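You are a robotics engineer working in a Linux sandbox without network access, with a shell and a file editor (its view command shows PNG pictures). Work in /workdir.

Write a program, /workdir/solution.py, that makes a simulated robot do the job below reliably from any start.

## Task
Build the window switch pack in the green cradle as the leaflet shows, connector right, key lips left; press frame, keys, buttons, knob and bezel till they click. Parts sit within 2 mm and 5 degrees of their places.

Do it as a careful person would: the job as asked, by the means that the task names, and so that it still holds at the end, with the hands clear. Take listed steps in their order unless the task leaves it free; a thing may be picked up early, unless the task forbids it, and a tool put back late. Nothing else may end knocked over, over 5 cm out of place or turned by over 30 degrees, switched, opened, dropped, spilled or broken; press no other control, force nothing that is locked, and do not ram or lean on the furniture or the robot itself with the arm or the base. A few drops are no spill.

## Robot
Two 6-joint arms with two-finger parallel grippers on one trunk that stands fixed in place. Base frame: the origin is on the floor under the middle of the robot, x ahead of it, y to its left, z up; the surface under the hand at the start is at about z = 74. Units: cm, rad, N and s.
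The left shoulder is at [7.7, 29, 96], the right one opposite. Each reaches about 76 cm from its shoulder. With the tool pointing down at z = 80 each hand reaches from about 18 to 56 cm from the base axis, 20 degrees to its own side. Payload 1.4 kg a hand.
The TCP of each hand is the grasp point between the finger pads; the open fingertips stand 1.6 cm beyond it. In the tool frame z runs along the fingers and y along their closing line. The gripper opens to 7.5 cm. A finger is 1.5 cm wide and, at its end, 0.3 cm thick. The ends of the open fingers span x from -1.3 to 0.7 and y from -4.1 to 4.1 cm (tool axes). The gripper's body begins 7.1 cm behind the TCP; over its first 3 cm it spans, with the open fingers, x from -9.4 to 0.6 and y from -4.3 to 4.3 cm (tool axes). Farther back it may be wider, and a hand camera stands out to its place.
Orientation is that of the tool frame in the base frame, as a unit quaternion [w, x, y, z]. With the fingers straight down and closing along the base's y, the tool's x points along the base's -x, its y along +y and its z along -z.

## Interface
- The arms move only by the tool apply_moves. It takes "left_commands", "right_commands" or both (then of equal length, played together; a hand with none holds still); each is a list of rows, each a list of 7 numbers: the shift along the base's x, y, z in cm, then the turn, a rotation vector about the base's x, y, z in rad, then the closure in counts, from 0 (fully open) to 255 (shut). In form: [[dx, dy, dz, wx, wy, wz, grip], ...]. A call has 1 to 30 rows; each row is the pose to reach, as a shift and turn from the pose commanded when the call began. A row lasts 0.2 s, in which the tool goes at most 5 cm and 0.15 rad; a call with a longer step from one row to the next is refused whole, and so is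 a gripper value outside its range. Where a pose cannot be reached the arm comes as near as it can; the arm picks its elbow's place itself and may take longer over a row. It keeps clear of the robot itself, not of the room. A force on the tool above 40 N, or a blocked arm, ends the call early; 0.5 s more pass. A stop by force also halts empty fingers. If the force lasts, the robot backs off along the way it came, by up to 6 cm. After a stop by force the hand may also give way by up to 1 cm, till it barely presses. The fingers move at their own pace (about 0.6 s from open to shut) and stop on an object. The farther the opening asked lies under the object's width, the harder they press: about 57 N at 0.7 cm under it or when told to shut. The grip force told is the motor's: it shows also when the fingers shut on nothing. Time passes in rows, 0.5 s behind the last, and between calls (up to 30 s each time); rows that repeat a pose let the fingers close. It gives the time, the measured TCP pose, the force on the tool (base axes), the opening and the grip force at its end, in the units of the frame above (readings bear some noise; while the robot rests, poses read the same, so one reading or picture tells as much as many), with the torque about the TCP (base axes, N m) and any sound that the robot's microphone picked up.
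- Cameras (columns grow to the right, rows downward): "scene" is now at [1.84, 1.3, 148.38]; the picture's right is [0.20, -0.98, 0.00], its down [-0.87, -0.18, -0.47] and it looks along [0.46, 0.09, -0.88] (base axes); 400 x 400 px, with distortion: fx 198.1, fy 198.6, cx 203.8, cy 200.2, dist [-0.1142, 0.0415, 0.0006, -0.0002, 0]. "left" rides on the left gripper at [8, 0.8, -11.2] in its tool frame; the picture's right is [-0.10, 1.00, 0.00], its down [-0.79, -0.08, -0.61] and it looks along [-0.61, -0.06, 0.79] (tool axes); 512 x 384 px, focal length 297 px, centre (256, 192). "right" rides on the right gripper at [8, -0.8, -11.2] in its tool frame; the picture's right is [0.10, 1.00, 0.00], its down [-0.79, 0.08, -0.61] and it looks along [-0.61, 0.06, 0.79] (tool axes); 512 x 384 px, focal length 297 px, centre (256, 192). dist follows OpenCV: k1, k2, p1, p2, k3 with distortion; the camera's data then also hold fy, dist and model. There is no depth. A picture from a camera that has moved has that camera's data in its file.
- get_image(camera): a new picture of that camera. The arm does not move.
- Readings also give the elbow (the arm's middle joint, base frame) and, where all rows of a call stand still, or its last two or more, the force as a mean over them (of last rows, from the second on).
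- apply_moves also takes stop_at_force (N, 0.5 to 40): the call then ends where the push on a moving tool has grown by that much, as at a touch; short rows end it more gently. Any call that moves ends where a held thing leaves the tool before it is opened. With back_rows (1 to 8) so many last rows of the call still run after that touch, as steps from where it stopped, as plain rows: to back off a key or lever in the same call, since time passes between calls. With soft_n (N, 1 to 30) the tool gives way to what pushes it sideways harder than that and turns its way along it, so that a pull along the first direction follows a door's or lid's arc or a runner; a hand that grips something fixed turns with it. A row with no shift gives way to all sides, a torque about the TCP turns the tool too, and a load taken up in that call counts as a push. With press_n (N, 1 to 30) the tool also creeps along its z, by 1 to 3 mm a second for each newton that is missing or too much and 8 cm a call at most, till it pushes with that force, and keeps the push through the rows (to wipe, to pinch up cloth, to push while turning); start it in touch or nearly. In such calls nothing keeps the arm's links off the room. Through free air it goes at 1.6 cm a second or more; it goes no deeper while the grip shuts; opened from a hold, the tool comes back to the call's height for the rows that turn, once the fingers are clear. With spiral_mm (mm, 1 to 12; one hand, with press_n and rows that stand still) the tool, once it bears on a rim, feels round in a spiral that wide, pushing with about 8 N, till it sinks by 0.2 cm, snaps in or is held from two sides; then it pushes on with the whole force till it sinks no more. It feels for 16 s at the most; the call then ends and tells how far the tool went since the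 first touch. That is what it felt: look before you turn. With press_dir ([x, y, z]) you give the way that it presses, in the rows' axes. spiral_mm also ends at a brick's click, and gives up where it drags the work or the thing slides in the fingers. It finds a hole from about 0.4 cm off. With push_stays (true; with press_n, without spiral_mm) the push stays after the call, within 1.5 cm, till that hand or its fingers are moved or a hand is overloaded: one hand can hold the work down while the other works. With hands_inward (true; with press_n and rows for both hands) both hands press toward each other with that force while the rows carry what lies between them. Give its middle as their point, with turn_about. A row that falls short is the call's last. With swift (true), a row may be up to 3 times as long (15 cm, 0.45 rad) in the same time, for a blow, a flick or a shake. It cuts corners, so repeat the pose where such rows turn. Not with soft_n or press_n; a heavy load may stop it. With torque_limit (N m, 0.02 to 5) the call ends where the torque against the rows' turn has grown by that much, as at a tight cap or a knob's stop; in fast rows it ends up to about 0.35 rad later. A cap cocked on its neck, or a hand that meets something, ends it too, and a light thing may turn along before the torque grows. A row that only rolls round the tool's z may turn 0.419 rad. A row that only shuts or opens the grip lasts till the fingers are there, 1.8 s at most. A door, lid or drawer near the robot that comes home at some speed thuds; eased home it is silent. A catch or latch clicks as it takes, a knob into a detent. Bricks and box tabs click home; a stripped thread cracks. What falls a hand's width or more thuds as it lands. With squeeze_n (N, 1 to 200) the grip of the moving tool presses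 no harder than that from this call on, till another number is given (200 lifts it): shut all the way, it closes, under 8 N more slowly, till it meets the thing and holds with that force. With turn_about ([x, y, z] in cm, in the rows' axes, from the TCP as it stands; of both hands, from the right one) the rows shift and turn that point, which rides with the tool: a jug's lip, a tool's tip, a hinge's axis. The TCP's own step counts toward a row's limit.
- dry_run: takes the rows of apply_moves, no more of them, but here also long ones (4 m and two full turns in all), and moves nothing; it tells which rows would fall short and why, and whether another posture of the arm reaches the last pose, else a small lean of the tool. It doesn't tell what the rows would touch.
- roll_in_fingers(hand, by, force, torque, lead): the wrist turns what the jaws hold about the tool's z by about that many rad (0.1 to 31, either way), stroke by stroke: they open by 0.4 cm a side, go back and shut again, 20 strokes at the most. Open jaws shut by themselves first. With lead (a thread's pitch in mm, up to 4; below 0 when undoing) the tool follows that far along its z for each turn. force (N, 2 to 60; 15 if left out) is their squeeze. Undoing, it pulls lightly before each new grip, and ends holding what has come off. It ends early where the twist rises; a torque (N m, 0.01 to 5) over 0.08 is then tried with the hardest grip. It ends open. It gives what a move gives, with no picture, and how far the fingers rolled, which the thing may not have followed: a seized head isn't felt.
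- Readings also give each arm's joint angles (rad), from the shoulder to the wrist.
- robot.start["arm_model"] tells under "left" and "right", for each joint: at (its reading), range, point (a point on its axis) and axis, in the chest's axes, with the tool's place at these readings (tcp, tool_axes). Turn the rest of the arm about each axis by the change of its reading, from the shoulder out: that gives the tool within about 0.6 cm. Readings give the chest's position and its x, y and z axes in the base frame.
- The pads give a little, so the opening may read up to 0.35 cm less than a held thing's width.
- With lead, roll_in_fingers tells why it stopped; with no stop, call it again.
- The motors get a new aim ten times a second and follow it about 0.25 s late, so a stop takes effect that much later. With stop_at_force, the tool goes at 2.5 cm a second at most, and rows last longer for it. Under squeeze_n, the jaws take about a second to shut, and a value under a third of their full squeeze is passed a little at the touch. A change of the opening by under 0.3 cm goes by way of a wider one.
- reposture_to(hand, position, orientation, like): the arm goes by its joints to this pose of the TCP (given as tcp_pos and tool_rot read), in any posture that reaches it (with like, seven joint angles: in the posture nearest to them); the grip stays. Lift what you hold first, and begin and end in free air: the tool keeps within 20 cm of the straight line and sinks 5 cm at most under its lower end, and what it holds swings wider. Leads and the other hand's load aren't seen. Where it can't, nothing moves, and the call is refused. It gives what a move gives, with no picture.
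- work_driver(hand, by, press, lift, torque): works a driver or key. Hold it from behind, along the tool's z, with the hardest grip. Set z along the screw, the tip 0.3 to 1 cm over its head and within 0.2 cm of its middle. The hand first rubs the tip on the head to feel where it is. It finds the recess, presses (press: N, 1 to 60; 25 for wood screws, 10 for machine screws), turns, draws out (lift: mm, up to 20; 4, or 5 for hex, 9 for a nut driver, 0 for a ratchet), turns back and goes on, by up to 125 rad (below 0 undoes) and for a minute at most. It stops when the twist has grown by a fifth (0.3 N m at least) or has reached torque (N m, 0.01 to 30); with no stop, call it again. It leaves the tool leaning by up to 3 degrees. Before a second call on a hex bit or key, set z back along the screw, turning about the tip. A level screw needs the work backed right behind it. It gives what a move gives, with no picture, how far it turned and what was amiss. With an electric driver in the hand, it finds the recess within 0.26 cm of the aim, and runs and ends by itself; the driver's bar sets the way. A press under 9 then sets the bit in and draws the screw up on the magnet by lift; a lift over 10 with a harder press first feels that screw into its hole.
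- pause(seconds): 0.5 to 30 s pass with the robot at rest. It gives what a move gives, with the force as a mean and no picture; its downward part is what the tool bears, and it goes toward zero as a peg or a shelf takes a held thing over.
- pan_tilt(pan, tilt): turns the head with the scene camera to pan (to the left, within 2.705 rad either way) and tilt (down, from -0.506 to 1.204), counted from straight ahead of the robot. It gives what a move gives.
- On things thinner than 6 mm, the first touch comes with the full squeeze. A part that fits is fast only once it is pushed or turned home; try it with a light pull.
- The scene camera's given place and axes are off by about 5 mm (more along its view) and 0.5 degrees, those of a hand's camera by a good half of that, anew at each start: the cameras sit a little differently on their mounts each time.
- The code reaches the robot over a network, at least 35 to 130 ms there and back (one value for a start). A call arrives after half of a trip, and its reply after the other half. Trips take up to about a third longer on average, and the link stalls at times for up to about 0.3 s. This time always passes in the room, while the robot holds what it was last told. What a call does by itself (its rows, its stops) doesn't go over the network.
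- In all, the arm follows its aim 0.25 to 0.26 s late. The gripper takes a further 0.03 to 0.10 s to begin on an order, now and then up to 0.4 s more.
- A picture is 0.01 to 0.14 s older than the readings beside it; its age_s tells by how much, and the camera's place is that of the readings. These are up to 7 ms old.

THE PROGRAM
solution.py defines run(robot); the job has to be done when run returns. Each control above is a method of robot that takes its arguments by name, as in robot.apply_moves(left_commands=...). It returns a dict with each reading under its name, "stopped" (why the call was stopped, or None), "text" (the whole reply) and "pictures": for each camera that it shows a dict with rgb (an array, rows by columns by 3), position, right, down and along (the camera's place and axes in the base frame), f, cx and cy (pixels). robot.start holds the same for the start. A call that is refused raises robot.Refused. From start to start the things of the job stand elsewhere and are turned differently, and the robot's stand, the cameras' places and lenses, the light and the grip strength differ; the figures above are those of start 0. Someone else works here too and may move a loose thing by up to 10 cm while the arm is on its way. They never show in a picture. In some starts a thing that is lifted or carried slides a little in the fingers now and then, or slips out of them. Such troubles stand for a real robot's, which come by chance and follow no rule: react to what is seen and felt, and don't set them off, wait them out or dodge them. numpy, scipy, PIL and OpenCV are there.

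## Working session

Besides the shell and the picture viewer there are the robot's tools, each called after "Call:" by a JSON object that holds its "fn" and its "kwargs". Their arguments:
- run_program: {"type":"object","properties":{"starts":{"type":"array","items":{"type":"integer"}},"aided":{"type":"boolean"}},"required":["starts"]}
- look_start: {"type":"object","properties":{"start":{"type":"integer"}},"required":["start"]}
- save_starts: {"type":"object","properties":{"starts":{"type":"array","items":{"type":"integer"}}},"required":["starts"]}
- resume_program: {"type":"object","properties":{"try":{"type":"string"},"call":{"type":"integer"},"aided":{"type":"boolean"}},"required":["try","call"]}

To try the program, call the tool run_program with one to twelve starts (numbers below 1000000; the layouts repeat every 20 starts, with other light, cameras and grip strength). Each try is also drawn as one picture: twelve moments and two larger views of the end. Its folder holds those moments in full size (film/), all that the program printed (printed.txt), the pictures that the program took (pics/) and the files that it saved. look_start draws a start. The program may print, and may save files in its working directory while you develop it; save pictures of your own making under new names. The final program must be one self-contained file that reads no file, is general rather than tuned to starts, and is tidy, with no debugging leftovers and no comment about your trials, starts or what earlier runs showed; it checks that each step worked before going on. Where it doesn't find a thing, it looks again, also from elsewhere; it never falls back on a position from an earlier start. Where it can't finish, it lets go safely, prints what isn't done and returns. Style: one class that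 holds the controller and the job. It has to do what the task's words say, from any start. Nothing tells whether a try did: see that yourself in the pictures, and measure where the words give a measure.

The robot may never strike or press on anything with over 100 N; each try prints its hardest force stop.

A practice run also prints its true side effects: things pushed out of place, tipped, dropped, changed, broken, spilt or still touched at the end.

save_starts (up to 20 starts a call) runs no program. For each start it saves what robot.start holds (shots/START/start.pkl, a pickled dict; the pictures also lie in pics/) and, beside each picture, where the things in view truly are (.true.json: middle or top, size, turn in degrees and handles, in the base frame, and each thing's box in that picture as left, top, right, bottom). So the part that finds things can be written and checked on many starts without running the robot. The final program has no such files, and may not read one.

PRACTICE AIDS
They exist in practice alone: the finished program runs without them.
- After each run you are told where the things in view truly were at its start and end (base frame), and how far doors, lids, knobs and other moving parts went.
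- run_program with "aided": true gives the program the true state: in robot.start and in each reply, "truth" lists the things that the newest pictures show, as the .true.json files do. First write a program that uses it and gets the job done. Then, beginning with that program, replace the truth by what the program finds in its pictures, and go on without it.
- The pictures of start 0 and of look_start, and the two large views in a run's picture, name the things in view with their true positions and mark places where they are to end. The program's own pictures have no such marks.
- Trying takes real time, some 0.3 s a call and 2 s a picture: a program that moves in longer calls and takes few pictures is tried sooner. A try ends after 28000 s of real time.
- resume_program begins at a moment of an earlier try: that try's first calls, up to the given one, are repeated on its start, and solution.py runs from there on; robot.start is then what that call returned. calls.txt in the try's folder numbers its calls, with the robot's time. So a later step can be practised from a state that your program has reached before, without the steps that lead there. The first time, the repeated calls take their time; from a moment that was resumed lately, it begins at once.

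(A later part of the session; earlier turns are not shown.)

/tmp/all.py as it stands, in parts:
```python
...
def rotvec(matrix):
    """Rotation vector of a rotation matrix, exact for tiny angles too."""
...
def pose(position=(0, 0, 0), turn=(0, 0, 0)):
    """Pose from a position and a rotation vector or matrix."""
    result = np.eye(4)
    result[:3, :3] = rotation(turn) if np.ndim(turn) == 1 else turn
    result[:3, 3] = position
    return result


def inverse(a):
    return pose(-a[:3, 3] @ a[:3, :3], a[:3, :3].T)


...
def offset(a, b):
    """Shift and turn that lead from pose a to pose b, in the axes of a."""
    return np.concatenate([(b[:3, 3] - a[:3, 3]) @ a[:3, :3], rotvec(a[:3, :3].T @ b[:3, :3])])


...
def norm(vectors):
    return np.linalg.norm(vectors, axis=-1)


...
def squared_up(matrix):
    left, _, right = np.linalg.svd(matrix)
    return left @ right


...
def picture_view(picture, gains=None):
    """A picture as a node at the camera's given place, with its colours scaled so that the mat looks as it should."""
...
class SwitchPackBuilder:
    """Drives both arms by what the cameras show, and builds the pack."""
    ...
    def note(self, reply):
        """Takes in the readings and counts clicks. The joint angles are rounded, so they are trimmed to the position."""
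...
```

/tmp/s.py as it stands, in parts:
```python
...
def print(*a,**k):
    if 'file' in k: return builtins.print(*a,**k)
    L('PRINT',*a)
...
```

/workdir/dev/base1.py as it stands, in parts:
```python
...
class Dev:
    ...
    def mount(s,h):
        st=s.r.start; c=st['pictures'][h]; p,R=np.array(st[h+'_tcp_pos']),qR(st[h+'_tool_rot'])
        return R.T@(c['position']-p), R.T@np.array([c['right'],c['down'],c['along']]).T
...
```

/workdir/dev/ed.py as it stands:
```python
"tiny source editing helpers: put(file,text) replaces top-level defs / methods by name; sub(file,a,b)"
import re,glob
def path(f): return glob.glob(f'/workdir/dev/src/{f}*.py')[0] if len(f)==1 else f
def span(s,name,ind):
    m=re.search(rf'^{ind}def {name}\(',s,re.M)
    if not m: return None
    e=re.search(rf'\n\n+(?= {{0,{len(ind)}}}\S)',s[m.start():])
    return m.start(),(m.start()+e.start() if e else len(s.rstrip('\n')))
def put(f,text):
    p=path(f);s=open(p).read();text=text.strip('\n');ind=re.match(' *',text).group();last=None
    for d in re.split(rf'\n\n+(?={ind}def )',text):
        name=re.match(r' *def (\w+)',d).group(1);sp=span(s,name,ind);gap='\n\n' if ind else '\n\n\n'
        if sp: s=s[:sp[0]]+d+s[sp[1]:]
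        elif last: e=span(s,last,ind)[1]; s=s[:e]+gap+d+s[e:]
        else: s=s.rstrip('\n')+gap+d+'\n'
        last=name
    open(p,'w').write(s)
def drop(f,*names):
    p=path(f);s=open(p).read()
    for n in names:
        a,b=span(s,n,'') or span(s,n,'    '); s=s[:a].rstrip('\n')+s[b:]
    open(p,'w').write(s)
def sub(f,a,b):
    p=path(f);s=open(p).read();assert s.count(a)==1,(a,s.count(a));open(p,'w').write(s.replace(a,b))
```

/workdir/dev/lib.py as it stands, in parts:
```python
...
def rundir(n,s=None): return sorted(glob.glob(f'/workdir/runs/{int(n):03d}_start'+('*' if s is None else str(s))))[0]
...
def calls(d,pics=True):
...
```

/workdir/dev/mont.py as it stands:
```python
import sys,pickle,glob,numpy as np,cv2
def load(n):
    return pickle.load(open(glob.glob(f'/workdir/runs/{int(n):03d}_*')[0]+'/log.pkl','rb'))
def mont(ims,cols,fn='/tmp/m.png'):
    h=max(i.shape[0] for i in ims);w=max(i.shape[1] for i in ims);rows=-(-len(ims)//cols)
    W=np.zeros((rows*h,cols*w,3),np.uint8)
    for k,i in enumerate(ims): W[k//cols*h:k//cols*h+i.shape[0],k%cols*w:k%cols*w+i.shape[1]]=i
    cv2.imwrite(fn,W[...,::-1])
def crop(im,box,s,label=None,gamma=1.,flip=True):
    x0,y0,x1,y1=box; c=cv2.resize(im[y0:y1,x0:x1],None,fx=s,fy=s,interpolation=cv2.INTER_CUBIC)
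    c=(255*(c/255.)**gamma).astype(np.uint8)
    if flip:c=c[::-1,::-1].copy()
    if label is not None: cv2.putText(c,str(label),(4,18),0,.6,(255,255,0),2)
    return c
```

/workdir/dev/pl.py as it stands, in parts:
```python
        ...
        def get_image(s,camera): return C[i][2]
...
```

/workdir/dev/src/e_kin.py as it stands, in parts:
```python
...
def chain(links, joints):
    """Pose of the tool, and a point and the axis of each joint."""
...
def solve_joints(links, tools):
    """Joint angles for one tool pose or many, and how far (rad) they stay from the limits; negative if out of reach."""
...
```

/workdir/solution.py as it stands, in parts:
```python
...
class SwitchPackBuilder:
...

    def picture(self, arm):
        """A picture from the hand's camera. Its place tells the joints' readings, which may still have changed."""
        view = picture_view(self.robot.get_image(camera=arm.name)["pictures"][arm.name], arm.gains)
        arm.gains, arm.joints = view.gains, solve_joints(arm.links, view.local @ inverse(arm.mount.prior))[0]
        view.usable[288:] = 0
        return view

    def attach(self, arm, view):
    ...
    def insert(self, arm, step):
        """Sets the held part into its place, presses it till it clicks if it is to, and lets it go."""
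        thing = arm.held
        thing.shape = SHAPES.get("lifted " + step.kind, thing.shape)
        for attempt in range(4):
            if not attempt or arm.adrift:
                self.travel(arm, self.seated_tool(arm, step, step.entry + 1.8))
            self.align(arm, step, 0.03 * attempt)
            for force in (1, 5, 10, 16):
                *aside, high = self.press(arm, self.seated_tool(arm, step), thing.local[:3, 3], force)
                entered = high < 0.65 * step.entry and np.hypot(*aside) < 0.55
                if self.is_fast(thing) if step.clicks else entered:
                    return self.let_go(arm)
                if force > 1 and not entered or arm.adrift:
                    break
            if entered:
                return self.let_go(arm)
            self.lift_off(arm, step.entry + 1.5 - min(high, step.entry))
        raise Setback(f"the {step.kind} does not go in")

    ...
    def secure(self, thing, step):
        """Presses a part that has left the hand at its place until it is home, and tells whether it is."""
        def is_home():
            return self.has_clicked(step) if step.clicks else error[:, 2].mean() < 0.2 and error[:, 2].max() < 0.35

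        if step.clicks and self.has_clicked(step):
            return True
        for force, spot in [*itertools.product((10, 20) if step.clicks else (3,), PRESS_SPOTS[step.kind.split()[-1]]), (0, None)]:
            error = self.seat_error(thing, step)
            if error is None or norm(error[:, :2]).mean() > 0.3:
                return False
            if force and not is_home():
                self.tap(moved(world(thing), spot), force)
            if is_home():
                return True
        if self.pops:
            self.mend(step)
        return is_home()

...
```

```bash
cd /workdir/dev; cat > t.py <<'E'
from lib import *
np.set_printoptions(precision=3)
C=calls(rundir(35,94),False)
class R: start=C[0][2]
b=SwitchPackBuilder(R);a=b.arms[0]
for c in C[1:]:
    if c[0]=='mark' or not 409<=c[2]['n']<=420: continue
    if c[0]=='get_image':
        if 'left' not in c[2]['pictures']: continue
        p=c[2]['pictures']['left'];v=picture_view({**p,'rgb':np.full((384,512,3),99,np.uint8)},np.ones(3));T=v.local@inverse(a.mount.prior)
        print(c[2]['n'],'pic ',solve_joints(a.links,T)[0],T[:3,3],c[2].get('time'),[k for k in c[2] if 'left' in k])
    else:
        b.note(c[2]);print(c[2]['n'],'move',a.joints,chain(a.links,a.joints)[0][:3,3],c[2]['time'],c[2]['left_joint angles'],c[2]['left_tcp_pos'])
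E
python3 t.py; sed -n 1,75p src/e_kin.py
```

```text
409 move [ 0.491  0.837  1.335  1.009  1.386 -1.843] [46.59   9.562 80.242] 642.5 [0.49, 0.836, 0.0, 1.335, 1.009, 1.386, -1.843] [46.59, 9.56, 80.24]
410 move [ 0.49   0.836  1.335  1.     1.381 -1.843] [46.78   9.41  80.289] 643.7 [0.49, 0.836, 0.0, 1.335, 1.0, 1.381, -1.843] [46.78, 9.41, 80.29]
411 pic  [ 0.49   0.83   1.344  0.999  1.381 -1.844] [46.62   9.497 80.313] None []
413 move [ 0.491  0.835  1.335  0.995  1.384 -1.843] [46.901  9.371 80.308] 645.8 [0.49, 0.836, 0.0, 1.335, 0.995, 1.384, -1.843] [46.9, 9.37, 80.31]
414 move [ 0.49   0.836  1.335  1.004  1.384 -1.843] [46.701  9.491 80.279] 647.0 [0.49, 0.836, 0.0, 1.335, 1.004, 1.384, -1.843] [46.7, 9.49, 80.28]
415 move [ 0.491  0.836  1.335  1.002  1.384 -1.836] [46.712  9.481 80.288] 648.2 [0.49, 0.836, 0.0, 1.335, 1.002, 1.384, -1.836] [46.71, 9.48, 80.29]
416 move [ 0.491  0.835  1.335  0.999  1.386 -1.843] [46.813  9.441 80.288] 649.4 [0.49, 0.836, 0.0, 1.335, 0.998, 1.386, -1.843] [46.81, 9.44, 80.29]
417 pic  [ 0.491  0.83   1.344  0.998  1.385 -1.843] [46.66   9.514 80.33 ] None []
419 move [ 0.491  0.836  1.335  0.995  1.379 -1.841] [46.85   9.292 80.271] 651.5 [0.49, 0.836, 0.0, 1.335, 0.995, 1.379, -1.841] [46.85, 9.29, 80.27]
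420 move [ 0.49   0.836  1.334  0.996  1.382 -1.841] [46.868  9.391 80.281] 652.7 [0.49, 0.836, 0.0, 1.335, 0.997, 1.382, -1.841] [46.87, 9.39, 80.28]

# ------------------------------------------------------------------------------------------------------ kinematics

TURNING = [0, 1, 3, 4, 5, 6]
STRETCHED = np.array([0, 0, np.pi / 2, 0, np.pi / 2, 0])
LEAST_BEND = 0.28  # of the elbow; a straighter arm does not follow its aims
STIFFNESS = np.array([8000.0, 8000, 8000, 1000, 1000, 1000])  # N cm per rad
FRICTION = np.array([50, 65, 70, 9, 9, 10.5])  # N cm, without load
DRAG = np.array([[0, -5, -6, 0, 0, 0], [0, -1, -1, 0, 0, 0]]) / 1000  # rad more than that, forth and back
BACKLASH = np.array([2.9, 1.2, 0.4, 0.9, 1.1, 1.1]) / 1000
FLEX = np.array([0, 0.5, 0, 7, 4, 0]) / 1000  # rad per N m, unseen by the motors


def chain(links, joints):
    """Pose of the tool, and a point and the axis of each joint."""
    place, points, axes = np.eye(4), np.empty((6, 3)), np.empty((6, 3))
    for k, (point, axis, angle) in enumerate(zip(links.points, links.axes, joints - links.at)):
        points[k], axes[k] = moved(place, point), place[:3, :3] @ axis
        turn = rotation(axis * angle)
        place = place @ pose(point - turn @ point, turn)
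    return place @ links.tool, points, axes


def jacobian(links, joints, point):
    _, points, axes = chain(links, joints)
    return np.vstack([np.cross(axes, point - points).T, axes.T])


def tool_poses(links, joints):
    """Like chain, for many sets of joint angles at once, but only the tool's poses."""
    place = np.eye(4)
    for point, axis, angle in zip(links.points, links.axes, np.moveaxis(joints - links.at, -1, 0)[..., None, None]):
        twist = np.block([[np.cross(np.eye(3), axis), np.cross(point, axis)[:, None]], [np.zeros(4)]])
        place = place @ (np.eye(4) + np.sin(angle) * twist + (1 - np.cos(angle)) * twist @ twist)
    return place @ links.tool


def arm_links(model, chest):
    """The arm's description, with the lengths that its closed inverse needs."""
    links = Record(at=np.array(model["at"])[TURNING], points=np.array(model["point"])[TURNING] + chest,
                   axes=unit(np.array(model["axis"])[TURNING]), limits=np.array(model["range"])[TURNING],
                   tool=pose(np.array(model["tcp"]) + chest, squared_up(np.array(model["tool_axes"]).T)))
    tool, points, axes = chain(links, STRETCHED)
    forearm = points[3] - points[2]
    links.base = np.array([*points[0, :2], points[1, 2]])
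    links.signs = np.sign([axes[0, 2], axes[4, 2], axes[5, 0]])
    links.shoulder, links.upper = points[1, 0] - points[0, 0], points[2, 2] - points[1, 2]
    links.fore, links.crook = norm(forearm), np.arctan2(forearm[2], forearm[0])
    links.wrist = points[4, 0] - points[3, 0]
    links.pivot = moved(inverse(tool), (points[4, 0], points[3, 1], points[3, 2]))
    return links


def solve_joints(links, tools):
    """Joint angles for one tool pose or many, and how far (rad) they stay from the limits; negative if out of reach."""
    pivot = tools[..., :3, :3] @ links.pivot + tools[..., :3, 3] - links.base
    azimuth = np.arctan2(pivot[..., 1], pivot[..., 0])
    cos, sin = np.cos(azimuth)[..., None], np.sin(azimuth)[..., None]
    outward, sideways = cos * tools[..., 0, :3] + sin * tools[..., 1, :3], cos * tools[..., 1, :3] - sin * tools[..., 0, :3]
    dip = np.arctan2(-tools[..., 2, 2], outward[..., 2])
    hinge = np.sin(dip)[..., None] * outward + np.cos(dip)[..., None] * tools[..., 2, :3]
    ahead = norm(pivot[..., :2]) - links.shoulder - links.wrist * np.cos(dip)
    above = pivot[..., 2] + links.wrist * np.sin(dip)
    stretch = (ahead ** 2 + above ** 2 - links.upper ** 2 - links.fore ** 2) / (2 * links.upper * links.fore)
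    needed_bend = np.arccos(np.clip(stretch, -1, 1)) - np.maximum(stretch - 1, 0)
    bend = np.maximum(needed_bend, LEAST_BEND)
    lean = np.arctan2(ahead, above) - np.arctan2(links.fore * np.sin(bend), links.upper + links.fore * np.cos(bend))
    joints = np.stack([links.signs[0] * azimuth, lean, bend + links.crook, dip + np.pi / 2 - lean - bend - links.crook,
                       np.pi / 2 + links.signs[1] * np.arcsin(np.clip(sideways[..., 2], -1, 1)),
                       links.signs[2] * np.arctan2(hinge[..., 1], -hinge[..., 0])], -1)
    slack = np.minimum(joints - links.limits[:, 0], links.limits[:, 1] - joints).min(-1)
    return joints, np.minimum(slack, needed_bend - LEAST_BEND - 0.06)


def weight_torques(links, joints):
```

```bash
cd /workdir/dev; cat > t.py <<'E'
from lib import *
np.set_printoptions(precision=1)
for d in sorted(glob.glob('/workdir/runs/035_start*')+glob.glob('/workdir/runs/030_start*')):
    C=calls(d,False)
    class R: start=C[0][2]
    b=SwitchPackBuilder(R);D={'left':[],'right':[]}
    for c in C[1:]:
        if c[0]=='mark': continue
        if c[0]=='get_image':
            for a in b.arms:
                if a.name in c[2]['pictures']:
                    p=c[2]['pictures'][a.name];cam=pose(p['position'],squared_up(np.array([p['right'],p['down'],p['along']]).T))
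                    D[a.name].append(offset(chain(a.links,a.joints)[0],cam@inverse(a.mount.prior))*[10,10,10,1e3,1e3,1e3])
        else: b.note(c[2])
    print(d[-2:],len(C),*[np.median(D[h],0) for h in D],[round(float(np.percentile(norm((D[h]-np.median(D[h],0))[:,:3]),90)),1) for h in D])
E
python3 t.py
```

```text
67 1040 [-0.1 -1.1 -0.8  0.5 -0.9  1.7] [ 1.1 -0.6 -0.2  1.  -0.4 -0.1] [1.0, 1.2]
76 763 [ 0.9  0.1  0.3  0.8  1.9 -0.4] [ 1.4 -0.4 -0.4 -0.1 -1.3  0.5] [1.4, 0.8]
77 811 [-0.  -0.5 -0.1 -0.3 -0.7 -1.2] [ 0.9 -0.6 -0.1  0.7 -0.1  0.1] [1.1, 0.6]
78 858 [-0.1  0.7  0.6  0.5  0.4 -0.7] [ 0.8  0.5 -1.   1.  -0.7  0.6] [1.0, 0.7]
79 928 [ 0.5  0.6 -0.1 -1.8 -1.8  0.6] [ 2.   0.4 -0.4 -2.1  2.  -0.7] [1.3, 0.7]
80 931 [-0.4  0.5  0.3 -2.   0.4  0.5] [ 0.5  0.5 -0.3 -1.9  1.3  0. ] [0.8, 0.6]
82 899 [-0.5  0.1  0.5  0.3  0.6  1.1] [ 0.3  0.6 -0.4  1.6 -0.3  0.1] [1.0, 0.6]
87 910 [ 0.4  0.1 -0.3 -1.  -1.3 -0.1] [ 0.9  0.1  0.   0.2 -0.7  0.7] [0.7, 1.1]
90 734 [ 0.5  0.8  0.8 -1.1  1.8  0.3] [ 0.3  0.4 -0.2  1.9 -0.1  0.3] [0.6, 1.0]
91 752 [ 0.   0.3 -0.1  1.7 -0.5 -2. ] [ 1.2 -0.3 -0.1  0.7  0.8  0.5] [0.9, 0.6]
93 1415 [ 0.4 -0.4 -0.4 -2.7 -0.8  0.4] [ 1.2 -0.3 -0.1 -1.   1.5 -0.6] [0.8, 1.0]
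95 878 [-0.3 -0.6 -0.1  1.8  0.6 -0.1] [ 0.2 -0.4 -0.1  1.  -1.5  0.2] [1.6, 0.6]
81 755 [-0.7  0.7  0.6 -1.8  1.5  2. ] [-0.2  0.2 -0.1  0.5  1.1 -0.1] [0.8, 1.2]
83 810 [-0.3 -0.4 -0.2 -0.6 -0.5  0.7] [ 0.4 -0.3  0.  -0.4  0.8 -1.8] [1.0, 0.6]
84 959 [-0.4  0.3  0.5  0.3  1.3 -0.2] [ 0.2  0.3 -0.4  2.4 -0.1 -0.8] [0.8, 0.6]
85 1161 [-0.7 -0.5 -0.1 -0.1 -0.1  0.5] [ 0.3 -0.9 -0.1  0.6  1.1  0.2] [0.5, 1.4]
86 799 [-0.4 -0.4 -0.2  1.  -0.  -0.4] [ 0.4 -0.  -0.1  2.2 -0.3  0.4] [1.0, 0.6]
88 922 [-0.8  0.4 -0.3 -0.9 -0.4 -0.3] [ 0.5  0.2 -0.1 -1.7  0.8  1. ] [1.6, 0.7]
89 1026 [-0.8  0.   0.2  0.6  0.3 -0.8] [ 0.7  0.1 -0.4 -0.5 -0.7  1.8] [1.5, 0.8]
92 891 [ 0.2  0.6  0.2  1.1 -1.2  0.9] [ 1.3  0.4 -0.6 -0.6  1.2 -0.9] [0.8, 1.2]
93 1216 [ 0.4 -0.5 -0.4 -2.7 -0.9  0.3] [ 1.3 -0.3 -0.  -0.8  1.5 -0.4] [0.7, 0.7]
94 1285 [ 0.  -0.8 -0.5  1.6 -1.1  0.7] [ 1.  -0.8 -0.1 -0.  -0.3 -0.1] [1.3, 0.6]
96 798 [-0.   0.2  0.3 -0.1 -0.4 -1.2] [ 0.9  0.4 -0.7  0.3  0.2 -1.1] [0.9, 0.7]
97 545 [-0.2 -0.4 -0.3 -0.1  0.3  0.4] [ 0.2 -0.2 -0.1  1.5 -1.1 -0.6] [0.9, 0.6]
```

```bash
cd /workdir/dev; cat > t.py <<'E'
from lib import *
from scipy.spatial.transform import Rotation as Ro
np.set_printoptions(precision=2)
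for d in [rundir(35,94),rundir(30,79)]:
  C=calls(d,False)
  class R: start=C[0][2]
  for hi,h in enumerate(('left','right')):
    b=SwitchPackBuilder(R);a=b.arms[hi]
    last=C[0][2];X=[];A=[];Y=[];Z=[];Q=[]
    for c in C:
        if c[0]=='mark': continue
        if c[0]!='get_image': last=c[2];b.note(last)
        if h in c[2]['pictures']:
            p=c[2]['pictures'][h];q=last[h+'_tool_rot'];Rm=Ro.from_quat([*q[1:],q[0]]).as_matrix();dv=np.array(p['position'])-last[h+'_tcp_pos']
            X.append(Rm.T@dv);A.append(np.c_[Rm,np.eye(3)]);Y.append(dv);T=chain(a.links,a.joints)[0]
            Z.append(offset(pose(last[h+'_tcp_pos'],Rm),T)*[10,10,10,1e3,1e3,1e3])
            Q.append(rotvec(Rm.T@squared_up(np.array([p['right'],p['down'],p['along']]).T))*1e3)
    X=np.array(X);s=np.linalg.lstsq(np.vstack(A),np.concatenate(Y),rcond=None)[0]
    print(h,X[0],np.median(X,0),X.std(0)*10,s,(np.vstack(A)@s-np.concatenate(Y)).std()*10);print('  chain',Z[0],np.mean(Z,0),np.std(Z,0),'rot',Q[0]-np.median(Q,0),np.std(Q,0))
print(C[0][2]['pictures']['left'].keys(), C[0][2]['pictures']['left']['position'],p['position'],p['right'])
E
python3 t.py
```

```text
left [  8.07   0.87 -11.14] [  8.07   0.79 -11.19] [0.39 0.61 0.23] [  8.     0.78 -11.16  -0.06   0.07   0.01] 0.17345211170889577
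  chain [ 0.    0.    0.02  2.24 -1.21  0.97] [ 0.   -0.   -0.01 -0.05 -0.02  0.11] [0.01 0.01 0.02 0.87 0.94 0.99] rot [ 0.44 -0.79  0.03] [1.07 1.05 0.83]
right [  7.93  -0.74 -11.01] [  8.04  -0.82 -11.02] [0.29 0.27 0.19] [  7.98  -0.79 -11.17   0.06   0.04  -0.15] 0.17684797387554851
  chain [ 0.    0.01  0.01 -0.05  0.71 -0.74] [ 0.   -0.   -0.01 -0.2   0.13  0.02] [0.01 0.02 0.03 0.95 0.88 1.01] rot [ 0.56  0.95 -0.63] [1.   1.04 0.76]
left [  7.94   0.85 -11.16] [  7.99   0.88 -11.16] [0.42 0.5  0.26] [  8.01   0.78 -11.15   0.08   0.06   0.02] 0.18003552404768824
  chain [ 0.01  0.02 -0.03  0.86 -1.82  1.35] [ 0.    0.   -0.    0.06 -0.05  0.08] [0.01 0.02 0.03 0.96 0.89 0.96] rot [ 2.04 -2.36 -0.17] [1.35 1.27 1.01]
right [  7.96  -0.87 -11.02] [  8.13  -0.86 -11.07] [0.43 0.29 0.26] [  8.01  -0.79 -11.17   0.05  -0.06  -0.15] 0.1885932310356708
  chain [ 0.02 -0.   -0.01  0.18 -0.4  -0.56] [ 0.   -0.01  0.01 -0.31 -0.12 -0.  ] [0.01 0.02 0.03 0.93 0.8  0.85] rot [ 0.43 -3.61 -1.  ] [0.98 1.05 0.86]
dict_keys(['position', 'right', 'down', 'along', 'f', 'cx', 'cy', 'age_s', 'rgb']) [ 22.63  25.92 106.69] [28.29 -9.47 88.71] [-0.83  0.55 -0.09]
```

```bash
cd /workdir/dev; cat > t.py <<'E'
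from lib import *
np.set_printoptions(precision=2)
out=[];M=[]
for d in sorted(glob.glob('/workdir/runs/035_start*')):
  C=calls(d,False)
  class R: start=C[0][2]
  for hi,h in enumerate(('left','right')):
    b=SwitchPackBuilder(R);a=b.arms[hi];A=[];Y=[];N=[];lc=None
    for c in C:
        if c[0]=='mark': continue
        if c[0]!='get_image': b.note(c[2]);lc=c
        if h in c[2]['pictures']:
            p=c[2]['pictures'][h];T=chain(a.links,a.joints)[0];A.append(np.c_[T[:3,:3],np.eye(3)]);Y.append(p['position']-T[:3,3]);N.append((d[-2:],h[0],c[2].get('n'),len(lc[1].get(h+'_commands',[]))))
    s=np.linalg.lstsq(np.vstack(A),np.concatenate(Y),rcond=None)[0];r=norm(np.array(A)@s-Y)*10;M.append(s)
    out+=[(round(float(x),1),*n) for x,n in zip(r,N)]
r=np.array([o[0] for o in out]);print(len(r),np.percentile(r,[50,90,99,99.9]),sorted(out)[-12:]);M=np.array(M);print(M[::2].mean(0),M[::2].std(0),M[1::2].mean(0),M[1::2].std(0))
print(np.percentile([o[0] for o in out if o[4]==3],[50,90,99,100]))
E
python3 t.py
```

```text
Traceback (most recent call last):
  File "/workdir/dev/t.py", line 16, in <module>
    r=np.array([o[0] for o in out]);print(len(r),np.percentile(r,[50,90,99,99.9]),sorted(out)[-12:]);M=np.array(M);print(M[::2].mean(0),M[::2].std(0),M[1::2].mean(0),M[1::2].std(0))
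                                                                                  ~~~~~~^^^^^
TypeError: '<' not supported between instances of 'int' and 'NoneType'
```

```bash
cd /workdir/dev; sed -i "s/c\[2\].get('n')/c[2].get('n',0)/" t.py; python3 t.py
```

```text
2641 [0.2  0.4  0.5  1.24] [(0.7, '88', 'l', 393, 21), (0.7, '92', 'r', 183, 20), (0.7, '97', 'l', 99, 7), (0.7, '97', 'r', 298, 21), (0.9, '93', 'l', 686, 19), (0.9, '97', 'l', 395, 12), (1.0, '96', 'l', 108, 13), (1.1, '84', 'l', 203, 29), (1.2, '85', 'l', 495, 22), (1.3, '93', 'r', 427, 18), (2.0, '83', 'r', 39, 17), (2.0, '85', 'l', 797, 25)]
[  8.     0.78 -11.15  -0.03  -0.02   0.01] [0.   0.   0.01 0.05 0.05 0.  ] [  8.    -0.78 -11.15  -0.02   0.02  -0.12] [0.01 0.   0.01 0.04 0.05 0.02]
[0.2 0.4 0.5 0.6]
```

```bash
cd /workdir/dev; cat > t.py <<'E'
from ed import *
put('g','''
    def picture(self, arm):
        """A picture from the hand's camera, without the rows that show the gripper's body."""
        view = picture_view(self.robot.get_image(camera=arm.name)["pictures"][arm.name], arm.gains)
        arm.gains, view.usable[288:] = view.gains, 0
        return view
''')
sub('i','for force in (1, 5, 10, 16):','for force in (1, 5, 10, 16, 23):')
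sub('i','(10, 20) if step.clicks','(12, 22) if step.clicks')
E
python3 t.py; cat src/*.py tap.py e13.py > ../solution.py; python3 chk.py
```

```text
unused: ['os'] ['__init__', 'build']
```

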